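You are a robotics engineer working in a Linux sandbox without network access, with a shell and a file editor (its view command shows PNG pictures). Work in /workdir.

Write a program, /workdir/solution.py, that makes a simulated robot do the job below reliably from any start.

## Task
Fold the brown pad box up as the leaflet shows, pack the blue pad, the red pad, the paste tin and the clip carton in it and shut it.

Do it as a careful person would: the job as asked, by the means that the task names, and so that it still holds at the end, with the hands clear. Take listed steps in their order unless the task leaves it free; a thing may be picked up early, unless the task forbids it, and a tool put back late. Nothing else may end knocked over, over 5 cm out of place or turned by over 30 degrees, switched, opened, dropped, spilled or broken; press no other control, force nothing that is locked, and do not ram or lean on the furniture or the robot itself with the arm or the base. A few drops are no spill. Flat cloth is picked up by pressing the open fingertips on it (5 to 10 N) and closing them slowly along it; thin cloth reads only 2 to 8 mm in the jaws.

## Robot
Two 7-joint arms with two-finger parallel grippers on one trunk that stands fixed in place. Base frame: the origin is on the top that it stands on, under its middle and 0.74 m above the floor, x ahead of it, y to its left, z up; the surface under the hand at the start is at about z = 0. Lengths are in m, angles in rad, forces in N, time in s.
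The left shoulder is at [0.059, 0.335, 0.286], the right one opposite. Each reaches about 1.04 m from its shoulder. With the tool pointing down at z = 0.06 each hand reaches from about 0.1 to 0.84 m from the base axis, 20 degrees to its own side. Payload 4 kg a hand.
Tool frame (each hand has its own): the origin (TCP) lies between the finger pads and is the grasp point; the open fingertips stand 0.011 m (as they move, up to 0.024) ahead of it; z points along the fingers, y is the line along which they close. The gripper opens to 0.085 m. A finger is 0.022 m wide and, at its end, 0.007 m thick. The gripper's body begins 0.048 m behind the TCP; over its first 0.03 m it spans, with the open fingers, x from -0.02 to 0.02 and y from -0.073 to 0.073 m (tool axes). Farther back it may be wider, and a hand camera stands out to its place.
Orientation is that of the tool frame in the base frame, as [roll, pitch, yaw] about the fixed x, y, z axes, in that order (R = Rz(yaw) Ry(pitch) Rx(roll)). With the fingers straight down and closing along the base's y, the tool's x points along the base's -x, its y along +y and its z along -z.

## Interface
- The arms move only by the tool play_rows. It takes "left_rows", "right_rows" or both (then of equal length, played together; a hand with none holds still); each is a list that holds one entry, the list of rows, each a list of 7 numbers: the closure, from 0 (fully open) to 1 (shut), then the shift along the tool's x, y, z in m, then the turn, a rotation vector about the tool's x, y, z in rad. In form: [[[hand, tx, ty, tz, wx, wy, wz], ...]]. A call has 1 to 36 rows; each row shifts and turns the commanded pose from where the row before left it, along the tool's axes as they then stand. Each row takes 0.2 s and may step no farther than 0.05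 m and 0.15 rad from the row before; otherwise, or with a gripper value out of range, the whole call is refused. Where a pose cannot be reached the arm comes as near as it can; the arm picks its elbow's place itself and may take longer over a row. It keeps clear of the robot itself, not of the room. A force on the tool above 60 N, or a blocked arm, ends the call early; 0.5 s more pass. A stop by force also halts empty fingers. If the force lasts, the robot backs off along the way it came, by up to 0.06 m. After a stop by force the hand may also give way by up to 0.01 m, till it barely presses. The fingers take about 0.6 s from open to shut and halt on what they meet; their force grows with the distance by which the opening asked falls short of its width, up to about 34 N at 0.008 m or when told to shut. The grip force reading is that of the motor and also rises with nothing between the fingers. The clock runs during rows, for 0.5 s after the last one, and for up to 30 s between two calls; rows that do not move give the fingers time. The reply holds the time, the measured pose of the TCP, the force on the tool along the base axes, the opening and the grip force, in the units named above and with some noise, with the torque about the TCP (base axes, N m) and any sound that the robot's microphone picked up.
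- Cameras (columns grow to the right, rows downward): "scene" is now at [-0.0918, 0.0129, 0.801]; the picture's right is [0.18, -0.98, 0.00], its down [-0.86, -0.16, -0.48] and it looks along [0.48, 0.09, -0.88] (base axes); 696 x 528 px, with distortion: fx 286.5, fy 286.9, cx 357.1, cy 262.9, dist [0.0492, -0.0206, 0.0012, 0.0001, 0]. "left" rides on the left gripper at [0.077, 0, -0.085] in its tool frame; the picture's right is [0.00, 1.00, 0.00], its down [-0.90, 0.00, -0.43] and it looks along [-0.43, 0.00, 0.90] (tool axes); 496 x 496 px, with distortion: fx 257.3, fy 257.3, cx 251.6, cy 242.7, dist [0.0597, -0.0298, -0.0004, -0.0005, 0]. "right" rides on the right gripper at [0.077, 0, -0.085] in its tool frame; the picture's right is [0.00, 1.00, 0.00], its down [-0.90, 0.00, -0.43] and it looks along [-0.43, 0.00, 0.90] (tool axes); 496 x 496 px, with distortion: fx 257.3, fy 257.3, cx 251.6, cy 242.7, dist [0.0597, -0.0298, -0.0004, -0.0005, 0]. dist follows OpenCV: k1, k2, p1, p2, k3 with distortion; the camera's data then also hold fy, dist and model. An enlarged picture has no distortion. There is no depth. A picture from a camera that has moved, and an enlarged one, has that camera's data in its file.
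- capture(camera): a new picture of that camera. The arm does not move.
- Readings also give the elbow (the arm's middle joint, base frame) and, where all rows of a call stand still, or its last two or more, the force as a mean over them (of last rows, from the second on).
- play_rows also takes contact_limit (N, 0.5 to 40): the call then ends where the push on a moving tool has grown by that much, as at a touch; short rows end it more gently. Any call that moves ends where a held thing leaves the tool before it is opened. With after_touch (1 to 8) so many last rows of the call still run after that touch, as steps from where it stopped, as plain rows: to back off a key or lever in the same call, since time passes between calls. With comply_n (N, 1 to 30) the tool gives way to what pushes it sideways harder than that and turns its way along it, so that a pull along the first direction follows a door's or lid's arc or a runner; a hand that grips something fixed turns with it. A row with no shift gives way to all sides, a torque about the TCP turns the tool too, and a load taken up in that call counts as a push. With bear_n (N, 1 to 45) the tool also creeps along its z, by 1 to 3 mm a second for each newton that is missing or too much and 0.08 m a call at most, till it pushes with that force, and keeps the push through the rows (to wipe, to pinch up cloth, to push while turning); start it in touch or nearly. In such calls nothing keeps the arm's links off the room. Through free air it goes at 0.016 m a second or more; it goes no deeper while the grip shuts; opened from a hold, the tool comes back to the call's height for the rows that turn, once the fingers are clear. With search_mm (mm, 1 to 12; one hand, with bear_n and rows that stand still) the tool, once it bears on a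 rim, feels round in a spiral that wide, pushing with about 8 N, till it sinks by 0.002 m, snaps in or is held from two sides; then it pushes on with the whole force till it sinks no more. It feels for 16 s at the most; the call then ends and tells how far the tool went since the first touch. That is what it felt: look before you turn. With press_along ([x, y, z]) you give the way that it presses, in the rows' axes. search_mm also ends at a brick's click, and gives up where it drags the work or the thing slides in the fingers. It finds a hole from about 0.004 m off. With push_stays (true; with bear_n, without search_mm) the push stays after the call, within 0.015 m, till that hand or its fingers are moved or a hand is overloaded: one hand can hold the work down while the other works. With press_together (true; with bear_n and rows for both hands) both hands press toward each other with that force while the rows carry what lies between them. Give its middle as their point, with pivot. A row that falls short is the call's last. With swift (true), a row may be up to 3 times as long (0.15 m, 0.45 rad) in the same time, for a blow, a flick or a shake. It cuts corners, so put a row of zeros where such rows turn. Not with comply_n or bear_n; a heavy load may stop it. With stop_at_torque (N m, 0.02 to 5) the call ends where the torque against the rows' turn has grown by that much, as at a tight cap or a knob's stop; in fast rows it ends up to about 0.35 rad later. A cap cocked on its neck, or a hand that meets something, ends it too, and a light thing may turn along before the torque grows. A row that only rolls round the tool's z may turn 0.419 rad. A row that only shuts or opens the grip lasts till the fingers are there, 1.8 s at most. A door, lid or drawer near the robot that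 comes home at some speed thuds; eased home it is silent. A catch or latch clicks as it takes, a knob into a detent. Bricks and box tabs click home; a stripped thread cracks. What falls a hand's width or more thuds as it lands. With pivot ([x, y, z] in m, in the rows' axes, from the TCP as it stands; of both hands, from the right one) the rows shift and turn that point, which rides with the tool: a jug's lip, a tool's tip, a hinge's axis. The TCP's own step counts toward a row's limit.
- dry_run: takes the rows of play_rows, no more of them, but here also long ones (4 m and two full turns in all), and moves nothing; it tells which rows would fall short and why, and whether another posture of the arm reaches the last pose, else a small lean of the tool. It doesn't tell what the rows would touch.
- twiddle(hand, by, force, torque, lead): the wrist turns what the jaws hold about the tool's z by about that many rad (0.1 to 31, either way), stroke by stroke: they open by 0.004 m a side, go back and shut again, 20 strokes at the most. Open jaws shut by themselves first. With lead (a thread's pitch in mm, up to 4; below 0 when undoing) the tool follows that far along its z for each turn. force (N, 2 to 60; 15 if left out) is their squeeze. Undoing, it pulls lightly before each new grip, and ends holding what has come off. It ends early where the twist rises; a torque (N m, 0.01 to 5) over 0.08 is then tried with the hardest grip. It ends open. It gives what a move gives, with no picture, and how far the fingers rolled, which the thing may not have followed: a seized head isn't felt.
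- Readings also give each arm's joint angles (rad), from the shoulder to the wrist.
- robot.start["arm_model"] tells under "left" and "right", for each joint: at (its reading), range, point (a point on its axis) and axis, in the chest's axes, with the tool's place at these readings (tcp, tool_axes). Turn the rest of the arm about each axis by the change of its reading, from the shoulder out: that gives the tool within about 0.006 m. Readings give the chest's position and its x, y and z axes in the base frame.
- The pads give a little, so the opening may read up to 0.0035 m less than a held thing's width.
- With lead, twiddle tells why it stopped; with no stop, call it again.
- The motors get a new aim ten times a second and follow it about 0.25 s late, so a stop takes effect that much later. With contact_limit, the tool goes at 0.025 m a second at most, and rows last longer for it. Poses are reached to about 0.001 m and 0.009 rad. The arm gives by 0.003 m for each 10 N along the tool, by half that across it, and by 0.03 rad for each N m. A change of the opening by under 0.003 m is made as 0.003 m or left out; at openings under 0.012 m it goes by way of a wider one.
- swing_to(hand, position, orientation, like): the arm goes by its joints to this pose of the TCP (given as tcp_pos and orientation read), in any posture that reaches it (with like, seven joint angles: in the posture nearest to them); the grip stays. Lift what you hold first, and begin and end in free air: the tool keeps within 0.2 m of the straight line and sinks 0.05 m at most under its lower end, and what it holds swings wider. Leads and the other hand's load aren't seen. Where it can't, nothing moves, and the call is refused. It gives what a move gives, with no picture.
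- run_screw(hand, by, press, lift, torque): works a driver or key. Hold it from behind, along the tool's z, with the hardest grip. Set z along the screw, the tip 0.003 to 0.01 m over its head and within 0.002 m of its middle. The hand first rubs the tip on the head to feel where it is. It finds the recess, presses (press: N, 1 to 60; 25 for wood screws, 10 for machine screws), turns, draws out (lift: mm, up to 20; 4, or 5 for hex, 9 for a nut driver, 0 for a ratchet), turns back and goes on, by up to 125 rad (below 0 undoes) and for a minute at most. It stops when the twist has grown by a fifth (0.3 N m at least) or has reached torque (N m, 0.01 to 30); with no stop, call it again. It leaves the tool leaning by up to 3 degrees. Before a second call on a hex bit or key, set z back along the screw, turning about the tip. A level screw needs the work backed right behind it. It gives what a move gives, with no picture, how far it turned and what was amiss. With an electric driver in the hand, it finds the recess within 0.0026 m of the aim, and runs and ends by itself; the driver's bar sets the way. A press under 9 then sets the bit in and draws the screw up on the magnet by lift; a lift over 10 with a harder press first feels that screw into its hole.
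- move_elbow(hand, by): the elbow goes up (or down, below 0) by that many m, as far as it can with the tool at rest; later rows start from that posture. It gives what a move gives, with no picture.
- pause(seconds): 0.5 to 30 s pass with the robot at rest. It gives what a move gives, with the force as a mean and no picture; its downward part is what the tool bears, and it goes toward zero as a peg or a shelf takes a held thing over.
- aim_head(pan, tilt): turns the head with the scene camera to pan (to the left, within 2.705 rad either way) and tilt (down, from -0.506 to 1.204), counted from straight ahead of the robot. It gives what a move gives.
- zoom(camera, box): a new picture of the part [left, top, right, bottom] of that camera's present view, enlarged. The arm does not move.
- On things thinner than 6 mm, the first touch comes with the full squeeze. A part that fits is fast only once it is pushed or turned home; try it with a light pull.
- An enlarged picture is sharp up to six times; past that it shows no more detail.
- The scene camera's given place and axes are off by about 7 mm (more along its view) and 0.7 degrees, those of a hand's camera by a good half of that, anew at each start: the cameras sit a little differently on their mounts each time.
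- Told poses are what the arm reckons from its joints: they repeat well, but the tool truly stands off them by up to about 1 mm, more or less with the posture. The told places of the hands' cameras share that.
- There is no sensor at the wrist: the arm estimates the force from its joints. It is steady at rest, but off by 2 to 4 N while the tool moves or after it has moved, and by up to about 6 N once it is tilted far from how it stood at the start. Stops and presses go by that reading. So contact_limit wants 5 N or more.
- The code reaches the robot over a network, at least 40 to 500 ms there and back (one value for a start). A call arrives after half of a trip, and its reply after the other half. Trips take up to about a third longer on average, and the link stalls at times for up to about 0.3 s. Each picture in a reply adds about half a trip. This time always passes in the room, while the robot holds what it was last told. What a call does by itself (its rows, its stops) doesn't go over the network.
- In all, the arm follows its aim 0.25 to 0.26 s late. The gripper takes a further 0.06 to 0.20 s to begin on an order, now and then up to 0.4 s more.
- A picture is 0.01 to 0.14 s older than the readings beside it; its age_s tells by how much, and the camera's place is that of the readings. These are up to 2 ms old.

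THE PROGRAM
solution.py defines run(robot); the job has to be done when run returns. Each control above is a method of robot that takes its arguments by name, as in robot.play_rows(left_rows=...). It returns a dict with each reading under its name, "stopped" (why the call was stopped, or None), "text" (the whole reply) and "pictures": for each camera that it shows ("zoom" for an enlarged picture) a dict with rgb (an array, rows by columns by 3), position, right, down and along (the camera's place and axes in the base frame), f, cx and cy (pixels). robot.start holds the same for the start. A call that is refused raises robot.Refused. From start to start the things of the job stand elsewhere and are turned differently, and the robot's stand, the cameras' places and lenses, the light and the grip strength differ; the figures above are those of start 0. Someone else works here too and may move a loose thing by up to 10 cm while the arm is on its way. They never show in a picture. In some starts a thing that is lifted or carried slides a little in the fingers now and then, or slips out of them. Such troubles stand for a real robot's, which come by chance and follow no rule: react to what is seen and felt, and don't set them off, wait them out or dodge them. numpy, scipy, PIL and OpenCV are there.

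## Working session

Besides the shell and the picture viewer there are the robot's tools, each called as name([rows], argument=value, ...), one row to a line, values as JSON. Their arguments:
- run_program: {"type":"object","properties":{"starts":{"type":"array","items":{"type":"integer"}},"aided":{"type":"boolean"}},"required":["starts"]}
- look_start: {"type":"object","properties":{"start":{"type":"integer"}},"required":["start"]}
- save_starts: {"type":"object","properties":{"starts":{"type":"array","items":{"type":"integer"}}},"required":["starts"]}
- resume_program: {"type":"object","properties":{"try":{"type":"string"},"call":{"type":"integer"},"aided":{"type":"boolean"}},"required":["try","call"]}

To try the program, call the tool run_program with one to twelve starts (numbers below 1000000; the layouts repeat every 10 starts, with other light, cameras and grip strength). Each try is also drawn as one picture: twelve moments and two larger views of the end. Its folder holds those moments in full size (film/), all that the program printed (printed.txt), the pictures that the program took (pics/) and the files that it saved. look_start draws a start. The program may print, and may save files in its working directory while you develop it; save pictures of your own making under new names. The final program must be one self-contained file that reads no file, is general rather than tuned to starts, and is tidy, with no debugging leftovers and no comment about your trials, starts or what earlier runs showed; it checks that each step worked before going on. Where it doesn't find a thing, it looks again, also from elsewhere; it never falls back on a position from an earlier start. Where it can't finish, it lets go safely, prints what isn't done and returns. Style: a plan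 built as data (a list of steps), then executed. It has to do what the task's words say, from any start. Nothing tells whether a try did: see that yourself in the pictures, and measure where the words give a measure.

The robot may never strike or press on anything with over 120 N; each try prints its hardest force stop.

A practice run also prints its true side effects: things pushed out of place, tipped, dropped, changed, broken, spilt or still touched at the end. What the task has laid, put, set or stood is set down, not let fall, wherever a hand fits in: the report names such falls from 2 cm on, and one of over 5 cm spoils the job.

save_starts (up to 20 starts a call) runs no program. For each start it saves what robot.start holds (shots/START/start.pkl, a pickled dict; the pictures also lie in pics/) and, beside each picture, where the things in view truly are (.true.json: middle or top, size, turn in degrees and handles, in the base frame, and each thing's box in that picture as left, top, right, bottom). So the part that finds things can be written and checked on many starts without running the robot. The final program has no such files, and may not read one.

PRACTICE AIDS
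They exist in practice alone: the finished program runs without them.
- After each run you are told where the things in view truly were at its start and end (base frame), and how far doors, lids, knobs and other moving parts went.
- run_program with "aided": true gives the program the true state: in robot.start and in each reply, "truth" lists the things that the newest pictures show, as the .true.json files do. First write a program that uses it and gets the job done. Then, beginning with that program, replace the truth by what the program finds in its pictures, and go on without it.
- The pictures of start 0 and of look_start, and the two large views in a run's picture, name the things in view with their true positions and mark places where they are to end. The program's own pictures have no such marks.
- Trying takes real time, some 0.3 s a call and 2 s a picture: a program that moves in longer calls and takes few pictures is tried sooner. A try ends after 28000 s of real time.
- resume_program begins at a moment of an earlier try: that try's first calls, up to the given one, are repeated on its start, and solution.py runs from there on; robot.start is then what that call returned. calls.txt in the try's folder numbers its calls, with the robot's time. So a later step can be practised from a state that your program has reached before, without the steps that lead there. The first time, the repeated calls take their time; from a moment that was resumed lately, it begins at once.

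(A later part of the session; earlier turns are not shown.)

View /tmp/m.png

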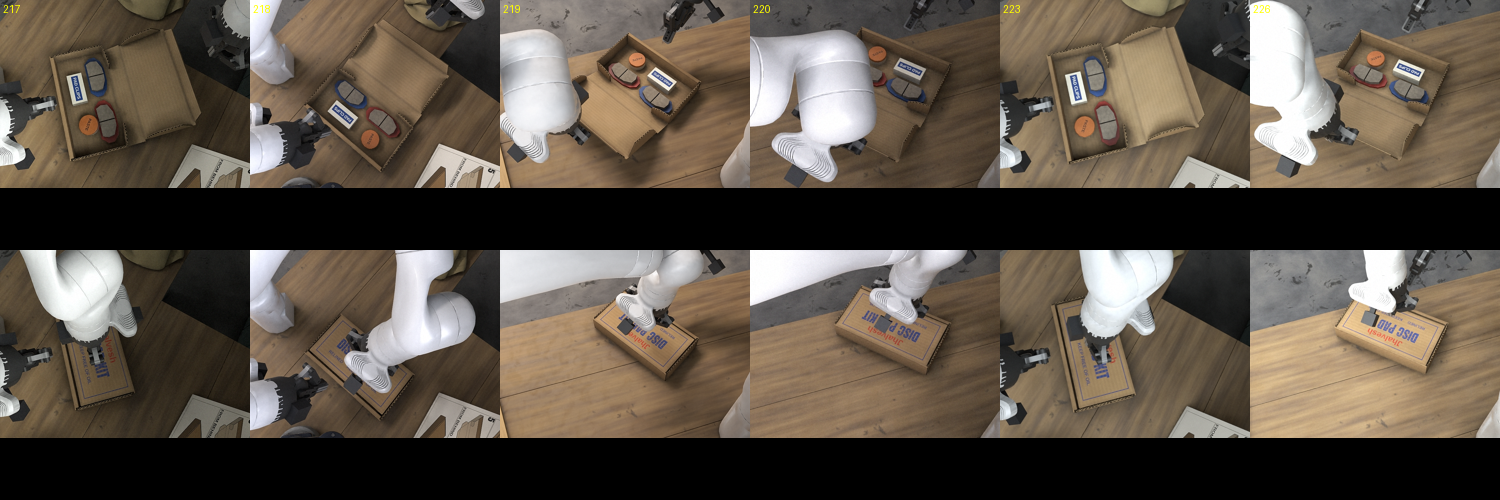

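View /workdir/runs/095_start217/film.png

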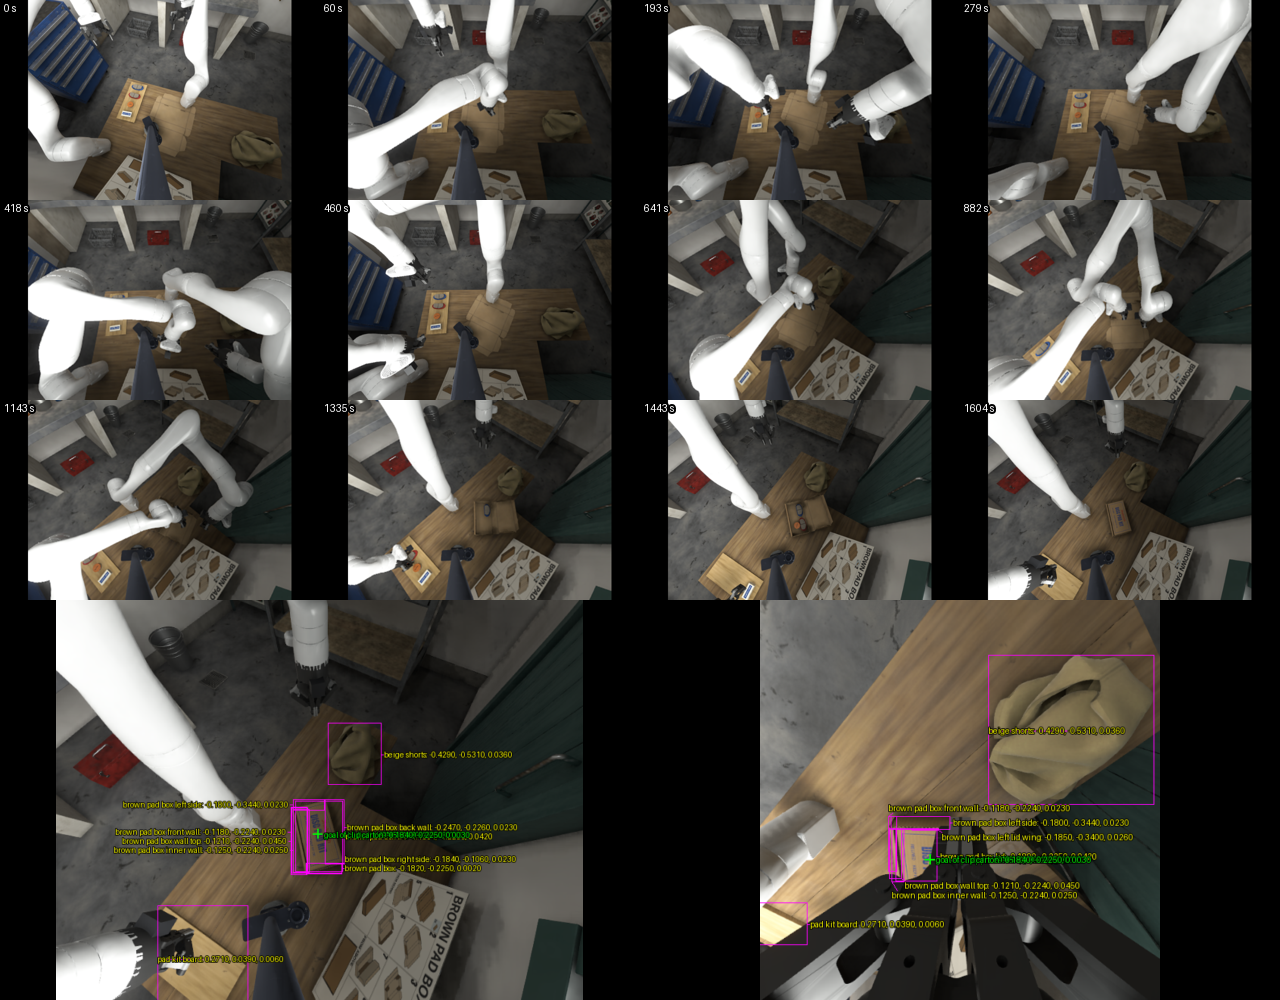

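run_program(starts=[221,222,224,225,227,228,229,230])

```text
start 221: the program ran to its end; ended at 1081 s after 627 calls; force stops 0; side effects: none; picture: runs/096_start221/film.png
truly, at the start (base frame, m): brown pad box middle [0.333, -0.024, 0.002], turned 72.0 degrees; blue pad middle [0.421, 0.281, 0.021], turned 91.0 degrees; brown pad box inside top [0.332, -0.023, 0.003], turned 72.0 degrees; red pad middle [0.344, 0.281, 0.021], turned 86.0 degrees; paste tin middle [0.265, 0.282, 0.023], turned 97.0 degrees; clip carton middle [0.19, 0.283, 0.023], turned 93.0 degrees; brown pad box front wall middle [0.415, -0.05, 0.002], turned to -0.0 degrees (shut 90.0, open 0.0); brown pad box wall top middle [0.439, -0.058, 0.002], turned to -0.0 degrees (shut 90.0, open 0.0); brown pad box inner wall middle [0.462, -0.065, 0.002], turned to -0.0 degrees (shut 90.0, open 0.0); brown pad box right side middle [0.376, 0.11, 0.002], turned to 0.0 degrees (shut 90.0, open 0.0); brown pad box back wall middle [0.252, 0.002, 0.002], turned to -0.0 degrees (shut 90.0, open 0.0); brown pad box right front ear middle [0.46, 0.083, 0.002], turned to -0.0 degrees (shut 90.0, open 0.0); brown pad box left side middle [0.291, -0.158, 0.002], turned to 0.0 degrees (shut 90.0, open 0.0); brown pad box right back ear middle [0.295, 0.136, 0.002], turned to 0.0 degrees (shut 90.0, open 0.0); brown pad box left front ear middle [0.374, -0.184, 0.002], turned to -0.0 degrees (shut 90.0, open 0.0); brown pad box left back ear middle [0.21, -0.132, 0.002], turned to 0.0 degrees (shut 90.0, open 0.0)
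truly, at the end (base frame, m): brown pad box middle [0.362, -0.178, 0.002], turned 46.0 degrees; brown pad box inside top [0.361, -0.177, 0.003], turned 46.0 degrees; brown pad box left front ear middle [0.341, -0.286, 0.023], turned to 89.5 degrees (shut 90.0, open 0.0); brown pad box back wall middle [0.315, -0.132, 0.023], turned to 86.9 degrees (shut 90.0, open 0.0); brown pad box wall top middle [0.406, -0.221, 0.045], turned to 80.9 degrees (shut 90.0, open 0.0); brown pad box right lid wing middle [0.438, -0.095, 0.031], turned to 97.2 degrees (shut 90.0, open 0.0); brown pad box lid middle [0.357, -0.173, 0.046], turned to 91.3 degrees (shut 90.0, open 0.0); brown pad box right side middle [0.445, -0.092, 0.023], turned to 88.8 degrees (shut 90.0, open 0.0); brown pad box lid flap middle [0.4, -0.215, 0.031], turned to 87.8 degrees (shut 90.0, open 0.0); brown pad box front wall middle [0.408, -0.223, 0.023], turned to 89.4 degrees (shut 90.0, open 0.0); brown pad box left lid wing middle [0.28, -0.255, 0.031], turned to 97.2 degrees (shut 90.0, open 0.0); brown pad box inner wall middle [0.403, -0.218, 0.025], turned to 98.0 degrees (shut 90.0, open 0.0); brown pad box left side middle [0.279, -0.263, 0.023], turned to 89.3 degrees (shut 90.0, open 0.0); brown pad box left back ear middle [0.252, -0.203, 0.023], turned to 89.3 degrees (shut 90.0, open 0.0); pad kit board middle [0.305, 0.282, 0.006], turned 89.0 degrees; beige shorts middle [0.222, -0.629, 0.036], its own corners (two of the hem, then the upper outer ends) [[0.272, -0.641, 0.001], [0.266, -0.524, 0.001], [0.156, -0.511, 0.004], [0.134, -0.66, 0.002]], the middle of its top edge [0.202, -0.553, 0.001], 17% lying open
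truly, parts that move: brown pad box front wall turns from 90 (shut) to 0 (open) degrees: -0 at the start, -0.1 to 93.1 on the way, 89.4 at the end; brown pad box wall top turns from 90 (shut) to 0 (open) degrees: -0 at the start, -0.1 to 123.8 on the way, 80.9 at the end; brown pad box inner wall turns from 90 (shut) to 0 (open) degrees: -0 at the start, -7.2 to 108.7 on the way, 98 at the end; brown pad box right side turns from 90 (shut) to 0 (open) degrees: 0 at the start, 0 to 152.3 on the way, 88.8 at the end; brown pad box back wall turns from 90 (shut) to 0 (open) degrees: -0 at the start, -0.2 to 90.6 on the way, 86.9 at the end; brown pad box right front ear turns from 90 (shut) to 0 (open) degrees: -0 at the start, -47.6 to 152.1 on the way, 89.5 at the end; brown pad box left side turns from 90 (shut) to 0 (open) degrees: 0 at the start, 0 to 152.9 on the way, 89.3 at the end; brown pad box right back ear turns from 90 (shut) to 0 (open) degrees: 0 at the start, -47.5 to 161.7 on the way, 89.3 at the end
Done: fold the left side up
Done: fold the right side up
Done: turn the left front ear in
Done: turn the right front ear in
Done: turn the left back ear in
Done: turn the right back ear in
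Done: crease the top of the front wall
Done: raise the front wall
Done: roll it over the ears till its tabs sit in the slots
Done: fold the left wing of the lid up
Done: fold the right wing of the lid up
Done: fold the tuck of the lid up
Done: raise the back wall
Done: pack the blue pad
Done: pack the red pad
Done: pack the paste tin
Done: pack the clip carton
Done: shut the lid

start 222: the program ran to its end; ended at 1007 s after 688 calls; force stops 0; side effects: none; picture: runs/096_start222/film.png
truly, at the start (base frame, m): brown pad box middle [0.294, -0.037, 0.002], turned 79.0 degrees; blue pad middle [0.418, 0.28, 0.021], turned 90.0 degrees; brown pad box inside top [0.293, -0.037, 0.003], turned 79.0 degrees; red pad middle [0.341, 0.283, 0.021], turned 85.0 degrees; paste tin middle [0.261, 0.285, 0.023], turned 96.0 degrees; clip carton middle [0.186, 0.288, 0.023], turned 92.0 degrees; brown pad box front wall middle [0.379, -0.053, 0.002], turned to -0.0 degrees (shut 90.0, open 0.0); brown pad box wall top middle [0.403, -0.058, 0.002], turned to -0.0 degrees (shut 90.0, open 0.0); brown pad box inner wall middle [0.427, -0.062, 0.002], turned to -0.0 degrees (shut 90.0, open 0.0); brown pad box right front ear middle [0.407, 0.085, 0.002], turned to -0.0 degrees (shut 90.0, open 0.0); brown pad box right side middle [0.32, 0.101, 0.002], turned to 0.0 degrees (shut 90.0, open 0.0); brown pad box back wall middle [0.21, -0.021, 0.002], turned to -0.0 degrees (shut 90.0, open 0.0); brown pad box right back ear middle [0.237, 0.117, 0.002], turned to 0.0 degrees (shut 90.0, open 0.0); brown pad box left front ear middle [0.355, -0.191, 0.002], turned to -0.0 degrees (shut 90.0, open 0.0); brown pad box left side middle [0.268, -0.175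, 0.002], turned to 0.0 degrees (shut 90.0, open 0.0); brown pad box lid middle [0.131, -0.006, 0.002], turned to -0.0 degrees (shut 90.0, open 0.0)
truly, at the end (base frame, m): brown pad box middle [0.347, -0.198, 0.002], turned 30.0 degrees; brown pad box wall top middle [0.378, -0.251, 0.045], turned to 81.5 degrees (shut 90.0, open 0.0); brown pad box lid flap middle [0.374, -0.244, 0.031], turned to 87.8 degrees (shut 90.0, open 0.0); brown pad box front wall middle [0.38, -0.254, 0.023], turned to 89.4 degrees (shut 90.0, open 0.0); brown pad box inner wall middle [0.376, -0.248, 0.025], turned to 97.4 degrees (shut 90.0, open 0.0); brown pad box back wall middle [0.314, -0.142, 0.023], turned to 86.9 degrees (shut 90.0, open 0.0); brown pad box lid middle [0.344, -0.192, 0.046], turned to 91.3 degrees (shut 90.0, open 0.0); brown pad box right lid wing middle [0.443, -0.138, 0.031], turned to 95.0 degrees (shut 90.0, open 0.0); brown pad box left lid wing middle [0.248, -0.252, 0.031], turned to 95.2 degrees (shut 90.0, open 0.0); brown pad box right side middle [0.45, -0.138, 0.023], turned to 88.9 degrees (shut 90.0, open 0.0); brown pad box left side middle [0.244, -0.259, 0.023], turned to 88.8 degrees (shut 90.0, open 0.0); brown pad box left back ear middle [0.235, -0.194, 0.023], turned to 89.4 degrees (shut 90.0, open 0.0); pad kit board middle [0.301, 0.284, 0.006], turned 88.0 degrees; beige shorts middle [0.222, -0.629, 0.036], its own corners (two of the hem, then the upper outer ends) [[0.272, -0.641, 0.001], [0.267, -0.524, 0.001], [0.156, -0.511, 0.004], [0.134, -0.66, 0.002]], the middle of its top edge [0.202, -0.553, 0.001], 17% lying open
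truly, parts that move: brown pad box front wall turns from 90 (shut) to 0 (open) degrees: -0 at the start, -0.1 to 92.5 on the way, 89.4 at the end; brown pad box wall top turns from 90 (shut) to 0 (open) degrees: -0 at the start, -0.1 to 123.8 on the way, 81.5 at the end; brown pad box inner wall turns from 90 (shut) to 0 (open) degrees: -0 at the start, -6.7 to 109.3 on the way, 97.4 at the end; brown pad box right front ear turns from 90 (shut) to 0 (open) degrees: -0 at the start, -36 to 150.8 on the way, 89.5 at the end; brown pad box right side turns from 90 (shut) to 0 (open) degrees: 0 at the start, 0 to 149.1 on the way, 88.9 at the end; brown pad box back wall turns from 90 (shut) to 0 (open) degrees: -0 at the start, -0.2 to 90.6 on the way, 86.9 at the end; brown pad box right back ear turns from 90 (shut) to 0 (open) degrees: 0 at the start, -36 to 162.2 on the way, 89.2 at the end; brown pad box left front ear turns from 90 (shut) to 0 (open) degrees: -0 at the start, -37.8 to 147.1 on the way, 89.5 at the end
Done: fold the left side up
Done: fold the right side up
Done: turn the left front ear in
Done: turn the right front ear in
Done: turn the left back ear in
Done: turn the right back ear in
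Done: crease the top of the front wall
Done: raise the front wall
Done: roll it over the ears till its tabs sit in the slots
Done: fold the left wing of the lid up
Done: fold the right wing of the lid up
Done: fold the tuck of the lid up
Done: raise the back wall
Done: pack the blue pad
Done: pack the red pad
Done: pack the paste tin
Done: pack the clip carton
Done: shut the lid

start 224: the program ran to its end; ended at 943 s after 656 calls; force stops 0; side effects: none; picture: runs/096_start224/film.png
truly, at the start (base frame, m): brown pad box middle [0.264, -0.018, 0.002], turned 92.0 degrees; blue pad middle [0.43, 0.238, 0.021], turned 89.0 degrees; brown pad box inside top [0.262, -0.018, 0.003], turned 92.0 degrees; red pad middle [0.353, 0.242, 0.021], turned 84.0 degrees; paste tin middle [0.274, 0.246, 0.023], turned 95.0 degrees; clip carton middle [0.199, 0.249, 0.023], turned 91.0 degrees; brown pad box wall top middle [0.374, -0.015, 0.002], turned to -0.0 degrees (shut 90.0, open 0.0); brown pad box inner wall middle [0.399, -0.014, 0.002], turned to -0.0 degrees (shut 90.0, open 0.0); brown pad box front wall middle [0.35, -0.015, 0.002], turned to -0.0 degrees (shut 90.0, open 0.0); brown pad box right front ear middle [0.347, 0.125, 0.002], turned to -0.0 degrees (shut 90.0, open 0.0); pad kit board middle [0.314, 0.244, 0.006], turned 87.0 degrees; brown pad box left front ear middle [0.356, -0.156, 0.002], turned to -0.0 degrees (shut 90.0, open 0.0); brown pad box right side middle [0.259, 0.122, 0.002], turned to 0.0 degrees (shut 90.0, open 0.0); brown pad box left side middle [0.268, -0.159, 0.002], turned to 0.0 degrees (shut 90.0, open 0.0); brown pad box back wall middle [0.178, -0.021, 0.002], turned to -0.0 degrees (shut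 90.0, open 0.0); brown pad box right back ear middle [0.174, 0.119, 0.002], turned to 0.0 degrees (shut 90.0, open 0.0)
truly, at the end (base frame, m): brown pad box middle [0.393, -0.142, 0.002], turned 46.0 degrees; brown pad box wall top middle [0.437, -0.185, 0.045], turned to 80.8 degrees (shut 90.0, open 0.0); brown pad box left front ear middle [0.372, -0.251, 0.023], turned to 89.5 degrees (shut 90.0, open 0.0); pad kit board middle [0.314, 0.244, 0.006], turned 87.0 degrees; brown pad box lid flap middle [0.431, -0.179, 0.031], turned to 87.7 degrees (shut 90.0, open 0.0); brown pad box front wall middle [0.439, -0.187, 0.023], turned to 89.4 degrees (shut 90.0, open 0.0); brown pad box inner wall middle [0.434, -0.182, 0.025], turned to 98.1 degrees (shut 90.0, open 0.0); brown pad box left lid wing middle [0.311, -0.22, 0.03], turned to 94.1 degrees (shut 90.0, open 0.0); brown pad box left side middle [0.31, -0.227, 0.023], turned to 89.2 degrees (shut 90.0, open 0.0); brown pad box lid middle [0.388, -0.137, 0.046], turned to 91.4 degrees (shut 90.0, open 0.0); brown pad box left back ear middle [0.283, -0.167, 0.023], turned to 89.3 degrees (shut 90.0, open 0.0); brown pad box back wall middle [0.346, -0.097, 0.023], turned to 86.9 degrees (shut 90.0, open 0.0); brown pad box right lid wing middle [0.469, -0.059, 0.031], turned to 94.9 degrees (shut 90.0, open 0.0); pad box leaflet middle [-0.168, -0.044, 0.133], turned 88.0 degrees; brown pad box right side middle [0.477, -0.057, 0.023], turned to 88.9 degrees (shut 90.0, open 0.0)
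truly, parts that move: brown pad box wall top turns from 90 (shut) to 0 (open) degrees: -0 at the start, -0.1 to 119.1 on the way, 80.8 at the end; brown pad box inner wall turns from 90 (shut) to 0 (open) degrees: -0 at the start, -6.6 to 108.8 on the way, 98.1 at the end; brown pad box front wall turns from 90 (shut) to 0 (open) degrees: -0 at the start, -0.1 to 93.5 on the way, 89.4 at the end; brown pad box right front ear turns from 90 (shut) to 0 (open) degrees: -0 at the start, -67.9 to 154.2 on the way, 89.5 at the end; brown pad box left front ear turns from 90 (shut) to 0 (open) degrees: -0 at the start, -60.5 to 146.4 on the way, 89.5 at the end; brown pad box right side turns from 90 (shut) to 0 (open) degrees: 0 at the start, 0 to 158.3 on the way, 88.9 at the end; brown pad box left side turns from 90 (shut) to 0 (open) degrees: 0 at the start, 0 to 157 on the way, 89.2 at the end; brown pad box back wall turns from 90 (shut) to 0 (open) degrees: -0 at the start, -0.2 to 90.6 on the way, 86.9 at the end
Done: fold the left side up
Done: fold the right side up
Done: turn the left front ear in
Done: turn the right front ear in
Done: turn the left back ear in
Done: turn the right back ear in
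Done: crease the top of the front wall
Done: raise the front wall
Done: roll it over the ears till its tabs sit in the slots
Done: fold the left wing of the lid up
Done: fold the right wing of the lid up
Done: fold the tuck of the lid up
Done: raise the back wall
Done: pack the blue pad
Done: pack the red pad
Done: pack the paste tin
Done: pack the clip carton
Done: shut the lid

start 225: the program ran to its end; ended at 1516 s after 966 calls; force stops 0; side effects: none; picture: runs/096_start225/film.png
truly, at the start (base frame, m): brown pad box middle [0.047, -0.164, 0.002], turned 45.0 degrees; blue pad middle [0.316, -0.062, 0.021], turned 41.0 degrees; brown pad box inside top [0.046, -0.163, 0.003], turned 45.0 degrees; red pad middle [0.268, -0.002, 0.021], turned 36.0 degrees; paste tin middle [0.218, 0.059, 0.023], turned 47.0 degrees; clip carton middle [0.171, 0.118, 0.023], turned 43.0 degrees; pad kit board middle [0.243, 0.028, 0.006], turned 39.0 degrees
truly, at the end (base frame, m): brown pad box middle [-0.126, -0.199, 0.002], turned 136.0 degrees; brown pad box inside top [-0.127, -0.2, 0.003], turned 136.0 degrees; red pad middle [0.268, -0.002, 0.021], turned 36.0 degrees; paste tin middle [0.218, 0.059, 0.023], turned 47.0 degrees; clip carton middle [0.171, 0.118, 0.023], turned 43.0 degrees; beige shorts middle [-0.429, -0.531, 0.036], its own corners (two of the hem, then the upper outer ends) [[-0.403, -0.575, 0.001], [-0.323, -0.488, 0.001], [-0.392, -0.401, 0.004], [-0.513, -0.491, 0.002]], the middle of its top edge [-0.39, -0.464, 0.001], 17% lying open; brown pad box wall top middle [-0.063, -0.134, 0.039], turned to 46.4 degrees (shut 90.0, open 0.0); brown pad box inner wall middle [-0.078, -0.149, 0.047], turned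 to 69.1 degrees (shut 90.0, open 0.0); pad kit board middle [0.243, 0.028, 0.006], turned 39.0 degrees; brown pad box lid flap middle [-0.294, -0.374, 0.002], turned to 0.0 degrees (shut 90.0, open 0.0); brown pad box left lid wing middle [-0.149, -0.411, 0.002], turned to 0.1 degrees (shut 90.0, open 0.0); brown pad box front wall middle [-0.072, -0.143, 0.018], turned to 51.1 degrees (shut 90.0, open 0.0); brown pad box lid middle [-0.241, -0.319, 0.002], turned to -0.0 degrees (shut 90.0, open 0.0); brown pad box right front ear middle [-0.15, -0.088, 0.025], turned to 82.9 degrees (shut 90.0, open 0.0); brown pad box left back ear middle [-0.101, -0.313, 0.025], turned to 81.8 degrees (shut 90.0, open 0.0); brown pad box left side middle [-0.039, -0.283, 0.023], turned to 84.4 degrees (shut 90.0, open 0.0)
truly, parts that move: brown pad box right front ear turns from 90 (shut) to 0 (open) degrees: -0 at the start, -61.1 to 149.9 on the way, 82.9 at the end; brown pad box right side turns from 90 (shut) to 0 (open) degrees: 0 at the start, -0.1 to 156.7 on the way, 84.8 at the end; brown pad box right back ear turns from 90 (shut) to 0 (open) degrees: 0 at the start, -65.1 to 159.4 on the way, 80.6 at the end; brown pad box front wall turns from 90 (shut) to 0 (open) degrees: -0 at the start, -0.1 to 93.8 on the way, 51.1 at the end; brown pad box right lid wing turns from 90 (shut) to 0 (open) degrees: 0 at the start, 0 to 0.1 on the way, 0.1 at the end; brown pad box wall top turns from 90 (shut) to 0 (open) degrees: -0 at the start, -0.1 to 122.2 on the way, 46.4 at the end; brown pad box inner wall turns from 90 (shut) to 0 (open) degrees: -0 at the start, -5.8 to 124.2 on the way, 69.1 at the end; brown pad box back wall turns from 90 (shut) to 0 (open) degrees: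 -0 at the start, -0.2 to 0.8 on the way, 0 at the end
  a fingertip caught on the bench
  a fingertip caught on the bench
  a fingertip caught on the bench
  a fingertip caught on the bench
  a fingertip caught on the bench
  a fingertip caught on the bench
  a fingertip caught on the bench
  a fingertip caught on the bench
  a fingertip caught on the bench
  a fingertip caught on the bench
Done: fold the left side up
Done: fold the right side up
Done: turn the left front ear in
Done: turn the right front ear in
Done: turn the left back ear in
Done: turn the right back ear in
Done: crease the top of the front wall
Done: raise the front wall
  the inner wall did not come home
Stopped: the card does not stay as it should
Not done: roll it over the ears till its tabs sit in the slots; fold the left wing of the lid up; fold the right wing of the lid up; fold the tuck of the lid up; raise the back wall; pack the blue pad; pack the red pad; pack the paste tin; pack the clip carton; shut the lid

start 227: the program ran to its end; ended at 1728 s after 924 calls; force stops 0; side effects: none; picture: runs/096_start227/film.png
truly, at the start (base frame, m): brown pad box middle [0.021, -0.182, 0.002], turned 43.0 degrees; blue pad middle [0.354, -0.043, 0.021], turned 50.0 degrees; brown pad box inside top [0.02, -0.181, 0.003], turned 43.0 degrees; red pad middle [0.297, 0.009, 0.021], turned 45.0 degrees; paste tin middle [0.238, 0.062, 0.023], turned 56.0 degrees; clip carton middle [0.183, 0.113, 0.023], turned 52.0 degrees; pad kit board middle [0.268, 0.035, 0.006], turned 48.0 degrees; brown pad box right front ear middle [0.184, -0.151, 0.002], turned to -0.0 degrees (shut 90.0, open 0.0); brown pad box inner wall middle [0.113, -0.281, 0.002], turned to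 -0.0 degrees (shut 90.0, open 0.0); brown pad box right side middle [0.125, -0.087, 0.002], turned to 0.0 degrees (shut 90.0, open 0.0); brown pad box wall top middle [0.096, -0.263, 0.002], turned to -0.0 degrees (shut 90.0, open 0.0)
truly, at the end (base frame, m): brown pad box middle [-0.183, -0.225, 0.002], turned 91.0 degrees; brown pad box inside top [-0.184, -0.225, 0.003], turned 91.0 degrees; beige shorts middle [-0.429, -0.531, 0.036], its own corners (two of the hem, then the upper outer ends) [[-0.403, -0.575, 0.001], [-0.323, -0.488, 0.001], [-0.392, -0.401, 0.004], [-0.513, -0.491, 0.002]], the middle of its top edge [-0.39, -0.464, 0.001], 17% lying open; brown pad box left lid wing middle [-0.186, -0.339, 0.028], turned to 90.9 degrees (shut 90.0, open 0.0); brown pad box left side middle [-0.181, -0.344, 0.023], turned to 89.9 degrees (shut 90.0, open 0.0); pad kit board middle [0.268, 0.035, 0.006], turned 48.0 degrees; brown pad box wall top middle [-0.122, -0.224, 0.045], turned to 81.2 degrees (shut 90.0, open 0.0); brown pad box lid middle [-0.19, -0.225, 0.044], turned to 93.7 degrees (shut 90.0, open 0.0); brown pad box front wall middle [-0.118, -0.224, 0.023], turned to 89.4 degrees (shut 90.0, open 0.0); brown pad box back wall middle [-0.248, -0.225, 0.023], turned to 87.1 degrees (shut 90.0, open 0.0); brown pad box inner wall middle [-0.125, -0.224, 0.025], turned to 97.8 degrees (shut 90.0, open 0.0); brown pad box right side middle [-0.184, -0.106, 0.023], turned to 89.6 degrees (shut 90.0, open 0.0); brown pad box lid flap middle [-0.13, -0.224, 0.026], turned to 85.8 degrees (shut 90.0, open 0.0); brown pad box right lid wing middle [-0.188, -0.112, 0.028], turned to 97.2 degrees (shut 90.0, open 0.0)
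truly, parts that move: brown pad box right front ear turns from 90 (shut) to 0 (open) degrees: -0 at the start, -45.1 to 145.6 on the way, 89.5 at the end; brown pad box inner wall turns from 90 (shut) to 0 (open) degrees: -0 at the start, -7.3 to 109.1 on the way, 97.8 at the end; brown pad box right side turns from 90 (shut) to 0 (open) degrees: 0 at the start, 0 to 152.7 on the way, 89.6 at the end; brown pad box wall top turns from 90 (shut) to 0 (open) degrees: -0 at the start, -0 to 123.3 on the way, 81.2 at the end; brown pad box front wall turns from 90 (shut) to 0 (open) degrees: -0 at the start, -0.1 to 93.1 on the way, 89.4 at the end; brown pad box back wall turns from 90 (shut) to 0 (open) degrees: -0 at the start, -0.2 to 90.6 on the way, 87.1 at the end; brown pad box right back ear turns from 90 (shut) to 0 (open) degrees: 0 at the start, -51.9 to 164.3 on the way, 89.3 at the end; brown pad box lid turns from 90 (shut) to 0 (open) degrees: -0 at the start, -5.2 to 93.7 on the way, 93.7 at the end
  a fingertip caught on the bench
  a fingertip caught on the bench
Done: fold the left side up
Done: fold the right side up
Done: turn the left front ear in
Done: turn the right front ear in
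Done: turn the left back ear in
Done: turn the right back ear in
Done: crease the top of the front wall
Done: raise the front wall
Done: roll it over the ears till its tabs sit in the slots
Done: fold the left wing of the lid up
Done: fold the right wing of the lid up
Done: fold the tuck of the lid up
Done: raise the back wall
Done: pack the blue pad
Done: pack the red pad
Done: pack the paste tin
Done: pack the clip carton
Done: shut the lid

start 228: the program ran to its end; ended at 1444 s after 936 calls; force stops 1, the hardest at 60 N; side effects: none; picture: runs/096_start228/film.png
truly, at the start (base frame, m): brown pad box middle [0.072, -0.135, 0.002], turned 48.0 degrees; blue pad middle [0.359, -0.025, 0.021], turned 52.0 degrees; brown pad box inside top [0.071, -0.134, 0.003], turned 48.0 degrees; red pad middle [0.3, 0.024, 0.021], turned 47.0 degrees; paste tin middle [0.239, 0.075, 0.023], turned 58.0 degrees; clip carton middle [0.181, 0.123, 0.023], turned 54.0 degrees; pad kit board middle [0.27, 0.05, 0.006], turned 50.0 degrees; brown pad box right front ear middle [0.232, -0.09, 0.002], turned to -0.0 degrees (shut 90.0, open 0.0); brown pad box right side middle [0.167, -0.031, 0.002], turned to 0.0 degrees (shut 90.0, open 0.0); brown pad box inner wall middle [0.172, -0.226, 0.002], turned to -0.0 degrees (shut 90.0, open 0.0); brown pad box wall top middle [0.154, -0.21, 0.002], turned to -0.0 degrees (shut 90.0, open 0.0); brown pad box front wall middle [0.136, -0.193, 0.002], turned to -0.0 degrees (shut 90.0, open 0.0); brown pad box right back ear middle [0.104, 0.026, 0.002], turned to 0.0 degrees (shut 90.0, open 0.0)
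truly, at the end (base frame, m): brown pad box middle [-0.153, -0.177, 0.002], turned 134.0 degrees; brown pad box inside top [-0.154, -0.178, 0.003], turned 134.0 degrees; beige shorts middle [-0.429, -0.531, 0.036], its own corners (two of the hem, then the upper outer ends) [[-0.403, -0.575, 0.001], [-0.323, -0.488, 0.001], [-0.392, -0.401, 0.004], [-0.514, -0.49, 0.002]], the middle of its top edge [-0.39, -0.463, 0.001], 17% lying open; brown pad box wall top middle [-0.109, -0.134, 0.045], turned to 81.4 degrees (shut 90.0, open 0.0); pad kit board middle [0.27, 0.05, 0.006], turned 50.0 degrees; brown pad box left front ear middle [-0.045, -0.201, 0.023], turned to 89.5 degrees (shut 90.0, open 0.0); brown pad box front wall middle [-0.107, -0.132, 0.023], turned to 89.4 degrees (shut 90.0, open 0.0); brown pad box inner wall middle [-0.112, -0.137, 0.025], turned to 97.6 degrees (shut 90.0, open 0.0); brown pad box lid flap middle [-0.115, -0.14, 0.028], turned to 86.7 degrees (shut 90.0, open 0.0); brown pad box left back ear middle [-0.131, -0.287, 0.023], turned to 89.3 degrees (shut 90.0, open 0.0); brown pad box lid middle [-0.158, -0.182, 0.045], turned to 92.7 degrees (shut 90.0, open 0.0); brown pad box left lid wing middle [-0.078, -0.261, 0.029], turned to 94.3 degrees (shut 90.0, open 0.0); brown pad box left side middle [-0.07, -0.262, 0.023], turned to 89.2 degrees (shut 90.0, open 0.0); brown pad box back wall middle [-0.2, -0.222, 0.023], turned to 87.0 degrees (shut 90.0, open 0.0)
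truly, parts that move: brown pad box right front ear turns from 90 (shut) to 0 (open) degrees: -0 at the start, -45.2 to 147.5 on the way, 89.5 at the end; brown pad box right side turns from 90 (shut) to 0 (open) degrees: 0 at the start, 0 to 152.7 on the way, 89 at the end; brown pad box inner wall turns from 90 (shut) to 0 (open) degrees: -0 at the start, -6.8 to 109 on the way, 97.6 at the end; brown pad box wall top turns from 90 (shut) to 0 (open) degrees: -0 at the start, -0 to 122.8 on the way, 81.4 at the end; brown pad box front wall turns from 90 (shut) to 0 (open) degrees: -0 at the start, -0.1 to 93.7 on the way, 89.4 at the end; brown pad box right back ear turns from 90 (shut) to 0 (open) degrees: 0 at the start, -51.9 to 162.3 on the way, 89.4 at the end; brown pad box back wall turns from 90 (shut) to 0 (open) degrees: -0 at the start, -0.2 to 90.6 on the way, 87 at the end; brown pad box right lid wing turns from 90 (shut) to 0 (open) degrees: 0 at the start, 0 to 172 on the way, 95.8 at the end
  a fingertip caught on the bench
  a fingertip caught on the bench
  a fingertip caught on the bench
  a fingertip caught on the bench
  a fingertip caught on the bench
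  the right hand was stopped
Done: fold the left side up
Done: fold the right side up
Done: turn the left front ear in
Done: turn the right front ear in
Done: turn the left back ear in
Done: turn the right back ear in
Done: crease the top of the front wall
Done: raise the front wall
Done: roll it over the ears till its tabs sit in the slots
Done: fold the left wing of the lid up
Done: fold the right wing of the lid up
Done: fold the tuck of the lid up
Done: raise the back wall
Done: pack the blue pad
Done: pack the red pad
Done: pack the paste tin
  the clip carton slipped out of the fingers
Done: pack the clip carton
Done: shut the lid

start 229: the program ran to its end; ended at 953 s after 690 calls; force stops 0; side effects: none; picture: runs/096_start229/film.png
truly, at the start (base frame, m): brown pad box middle [0.305, -0.03, 0.002], turned 75.0 degrees; blue pad middle [0.431, 0.266, 0.021], turned 99.0 degrees; brown pad box inside top [0.304, -0.029, 0.003], turned 75.0 degrees; red pad middle [0.354, 0.258, 0.021], turned 94.0 degrees; paste tin middle [0.275, 0.248, 0.023], turned 105.0 degrees; clip carton middle [0.201, 0.24, 0.023], turned 101.0 degrees; brown pad box front wall middle [0.388, -0.052, 0.002], turned to -0.0 degrees (shut 90.0, open 0.0); brown pad box wall top middle [0.412, -0.058, 0.002], turned to -0.0 degrees (shut 90.0, open 0.0); brown pad box right front ear middle [0.426, 0.084, 0.002], turned to -0.0 degrees (shut 90.0, open 0.0); brown pad box right side middle [0.341, 0.106, 0.002], turned to 0.0 degrees (shut 90.0, open 0.0); brown pad box inner wall middle [0.436, -0.064, 0.002], turned to -0.0 degrees (shut 90.0, open 0.0); brown pad box back wall middle [0.222, -0.008, 0.002], turned to -0.0 degrees (shut 90.0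, open 0.0); brown pad box right back ear middle [0.259, 0.128, 0.002], turned to 0.0 degrees (shut 90.0, open 0.0); brown pad box left front ear middle [0.355, -0.188, 0.002], turned to -0.0 degrees (shut 90.0, open 0.0); brown pad box left side middle [0.27, -0.166, 0.002], turned to 0.0 degrees (shut 90.0, open 0.0); brown pad box lid middle [0.145, 0.012, 0.002], turned to -0.0 degrees (shut 90.0, open 0.0)
truly, at the end (base frame, m): brown pad box middle [0.39, -0.205, 0.002], turned 45.0 degrees; brown pad box inside top [0.389, -0.204, 0.003], turned 45.0 degrees; brown pad box wall top middle [0.433, -0.248, 0.045], turned to 81.2 degrees (shut 90.0, open 0.0); brown pad box lid flap middle [0.427, -0.242, 0.031], turned to 87.9 degrees (shut 90.0, open 0.0); brown pad box left front ear middle [0.367, -0.313, 0.024], turned to 89.5 degrees (shut 90.0, open 0.0); brown pad box lid middle [0.385, -0.2, 0.047], turned to 91.1 degrees (shut 90.0, open 0.0); brown pad box inner wall middle [0.43, -0.246, 0.025], turned to 97.7 degrees (shut 90.0, open 0.0); brown pad box front wall middle [0.435, -0.251, 0.023], turned to 89.4 degrees (shut 90.0, open 0.0); brown pad box left lid wing middle [0.307, -0.282, 0.031], turned to 94.0 degrees (shut 90.0, open 0.0); brown pad box left side middle [0.305, -0.289, 0.023], turned to 88.9 degrees (shut 90.0, open 0.0); pad kit board middle [0.315, 0.253, 0.006], turned 97.0 degrees; brown pad box left back ear middle [0.28, -0.228, 0.023], turned to 89.3 degrees (shut 90.0, open 0.0); brown pad box back wall middle [0.344, -0.159, 0.023], turned to 86.9 degrees (shut 90.0, open 0.0); brown pad box right lid wing middle [0.468, -0.123, 0.031], turned to 94.8 degrees (shut 90.0, open 0.0); brown pad box right side middle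 [0.475, -0.121, 0.023], turned to 88.8 degrees (shut 90.0, open 0.0)
truly, parts that move: brown pad box front wall turns from 90 (shut) to 0 (open) degrees: -0 at the start, -0.1 to 93.2 on the way, 89.4 at the end; brown pad box wall top turns from 90 (shut) to 0 (open) degrees: -0 at the start, -0.1 to 121.7 on the way, 81.2 at the end; brown pad box right front ear turns from 90 (shut) to 0 (open) degrees: -0 at the start, -66.3 to 149.6 on the way, 89.5 at the end; brown pad box right side turns from 90 (shut) to 0 (open) degrees: 0 at the start, 0 to 158 on the way, 88.8 at the end; brown pad box inner wall turns from 90 (shut) to 0 (open) degrees: -0 at the start, -7.4 to 108.8 on the way, 97.7 at the end; brown pad box back wall turns from 90 (shut) to 0 (open) degrees: -0 at the start, -0.2 to 90.6 on the way, 86.9 at the end; brown pad box right back ear turns from 90 (shut) to 0 (open) degrees: 0 at the start, -66.3 to 161.1 on the way, 89.3 at the end; brown pad box left front ear turns from 90 (shut) to 0 (open) degrees: -0 at the start, -60.5 to 146.8 on the way, 89.5 at the end
  a fingertip caught on the bench
Done: fold the left side up
Done: fold the right side up
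Done: turn the left front ear in
Done: turn the right front ear in
Done: turn the left back ear in
Done: turn the right back ear in
Done: crease the top of the front wall
Done: raise the front wall
Done: roll it over the ears till its tabs sit in the slots
Done: fold the left wing of the lid up
Done: fold the right wing of the lid up
Done: fold the tuck of the lid up
Done: raise the back wall
Done: pack the blue pad
Done: pack the red pad
Done: pack the paste tin
  the clip carton slipped out of the fingers
Done: pack the clip carton
Done: shut the lid

start 230: the program ran to its end; ended at 866 s after 630 calls; force stops 0; side effects: none; picture: runs/096_start230/film.png
truly, at the start (base frame, m): brown pad box middle [0.308, -0.007, 0.002], turned 77.0 degrees; blue pad middle [0.428, 0.268, 0.021], turned 95.0 degrees; brown pad box inside top [0.307, -0.006, 0.003], turned 77.0 degrees; red pad middle [0.351, 0.264, 0.021], turned 90.0 degrees; paste tin middle [0.272, 0.261, 0.023], turned 101.0 degrees; clip carton middle [0.197, 0.257, 0.023], turned 97.0 degrees; brown pad box front wall middle [0.392, -0.026, 0.002], turned to -0.0 degrees (shut 90.0, open 0.0); brown pad box wall top middle [0.416, -0.032, 0.002], turned to -0.0 degrees (shut 90.0, open 0.0); brown pad box inner wall middle [0.44, -0.038, 0.002], turned to -0.0 degrees (shut 90.0, open 0.0); brown pad box right front ear middle [0.426, 0.11, 0.002], turned to -0.0 degrees (shut 90.0, open 0.0); brown pad box left front ear middle [0.362, -0.163, 0.002], turned to -0.0 degrees (shut 90.0, open 0.0); brown pad box right side middle [0.341, 0.13, 0.002], turned to 0.0 degrees (shut 90.0, open 0.0); brown pad box back wall middle [0.225, 0.013, 0.002], turned to -0.0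 degrees (shut 90.0, open 0.0); brown pad box left side middle [0.276, -0.143, 0.002], turned to 0.0 degrees (shut 90.0, open 0.0); brown pad box right back ear middle [0.258, 0.15, 0.002], turned to 0.0 degrees (shut 90.0, open 0.0); brown pad box left back ear middle [0.193, -0.124, 0.002], turned to 0.0 degrees (shut 90.0, open 0.0)
truly, at the end (base frame, m): brown pad box middle [0.392, -0.203, 0.002], turned 47.0 degrees; brown pad box inside top [0.391, -0.202, 0.003], turned 47.0 degrees; brown pad box left front ear middle [0.373, -0.312, 0.024], turned to 89.5 degrees (shut 90.0, open 0.0); brown pad box wall top middle [0.437, -0.245, 0.045], turned to 80.9 degrees (shut 90.0, open 0.0); brown pad box left lid wing middle [0.311, -0.283, 0.03], turned to 93.9 degrees (shut 90.0, open 0.0); brown pad box left side middle [0.31, -0.29, 0.023], turned to 88.8 degrees (shut 90.0, open 0.0); pad kit board middle [0.312, 0.262, 0.006], turned 93.0 degrees; brown pad box lid flap middle [0.43, -0.239, 0.031], turned to 87.7 degrees (shut 90.0, open 0.0); brown pad box front wall middle [0.439, -0.247, 0.023], turned to 89.4 degrees (shut 90.0, open 0.0); brown pad box inner wall middle [0.434, -0.242, 0.025], turned to 98.0 degrees (shut 90.0, open 0.0); brown pad box lid middle [0.387, -0.198, 0.046], turned to 91.4 degrees (shut 90.0, open 0.0); brown pad box left back ear middle [0.283, -0.23, 0.023], turned to 89.4 degrees (shut 90.0, open 0.0); brown pad box right lid wing middle [0.467, -0.117, 0.03], turned to 94.4 degrees (shut 90.0, open 0.0); beige shorts middle [0.222, -0.629, 0.036], its own corners (two of the hem, then the upper outer ends) [[0.272, -0.641, 0.001], [0.267, -0.524, 0.001], [0.156, -0.511, 0.004], [0.134, -0.66, 0.002]], the middle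 of its top edge [0.202, -0.553, 0.001], 17% lying open; brown pad box right side middle [0.474, -0.116, 0.023], turned to 88.9 degrees (shut 90.0, open 0.0); brown pad box back wall middle [0.344, -0.158, 0.023], turned to 86.9 degrees (shut 90.0, open 0.0)
truly, parts that move: brown pad box front wall turns from 90 (shut) to 0 (open) degrees: -0 at the start, -0.1 to 92.9 on the way, 89.4 at the end; brown pad box wall top turns from 90 (shut) to 0 (open) degrees: -0 at the start, -0.1 to 118.6 on the way, 80.9 at the end; brown pad box inner wall turns from 90 (shut) to 0 (open) degrees: -0 at the start, -6.5 to 108.8 on the way, 98 at the end; brown pad box right front ear turns from 90 (shut) to 0 (open) degrees: -0 at the start, -72.7 to 153.6 on the way, 89.5 at the end; brown pad box left front ear turns from 90 (shut) to 0 (open) degrees: -0 at the start, -60.1 to 147.6 on the way, 89.5 at the end; brown pad box right side turns from 90 (shut) to 0 (open) degrees: 0 at the start, 0 to 159.5 on the way, 88.9 at the end; brown pad box back wall turns from 90 (shut) to 0 (open) degrees: -0 at the start, -0.2 to 90.6 on the way, 86.9 at the end; brown pad box left side turns from 90 (shut) to 0 (open) degrees: 0 at the start, 0 to 157.2 on the way, 88.8 at the end
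Done: fold the left side up
Done: fold the right side up
Done: turn the left front ear in
Done: turn the right front ear in
Done: turn the left back ear in
Done: turn the right back ear in
Done: crease the top of the front wall
Done: raise the front wall
Done: roll it over the ears till its tabs sit in the slots
Done: fold the left wing of the lid up
Done: fold the right wing of the lid up
Done: fold the tuck of the lid up
Done: raise the back wall
Done: pack the blue pad
Done: pack the red pad
Done: pack the paste tin
Done: pack the clip carton
Done: shut the lid
```

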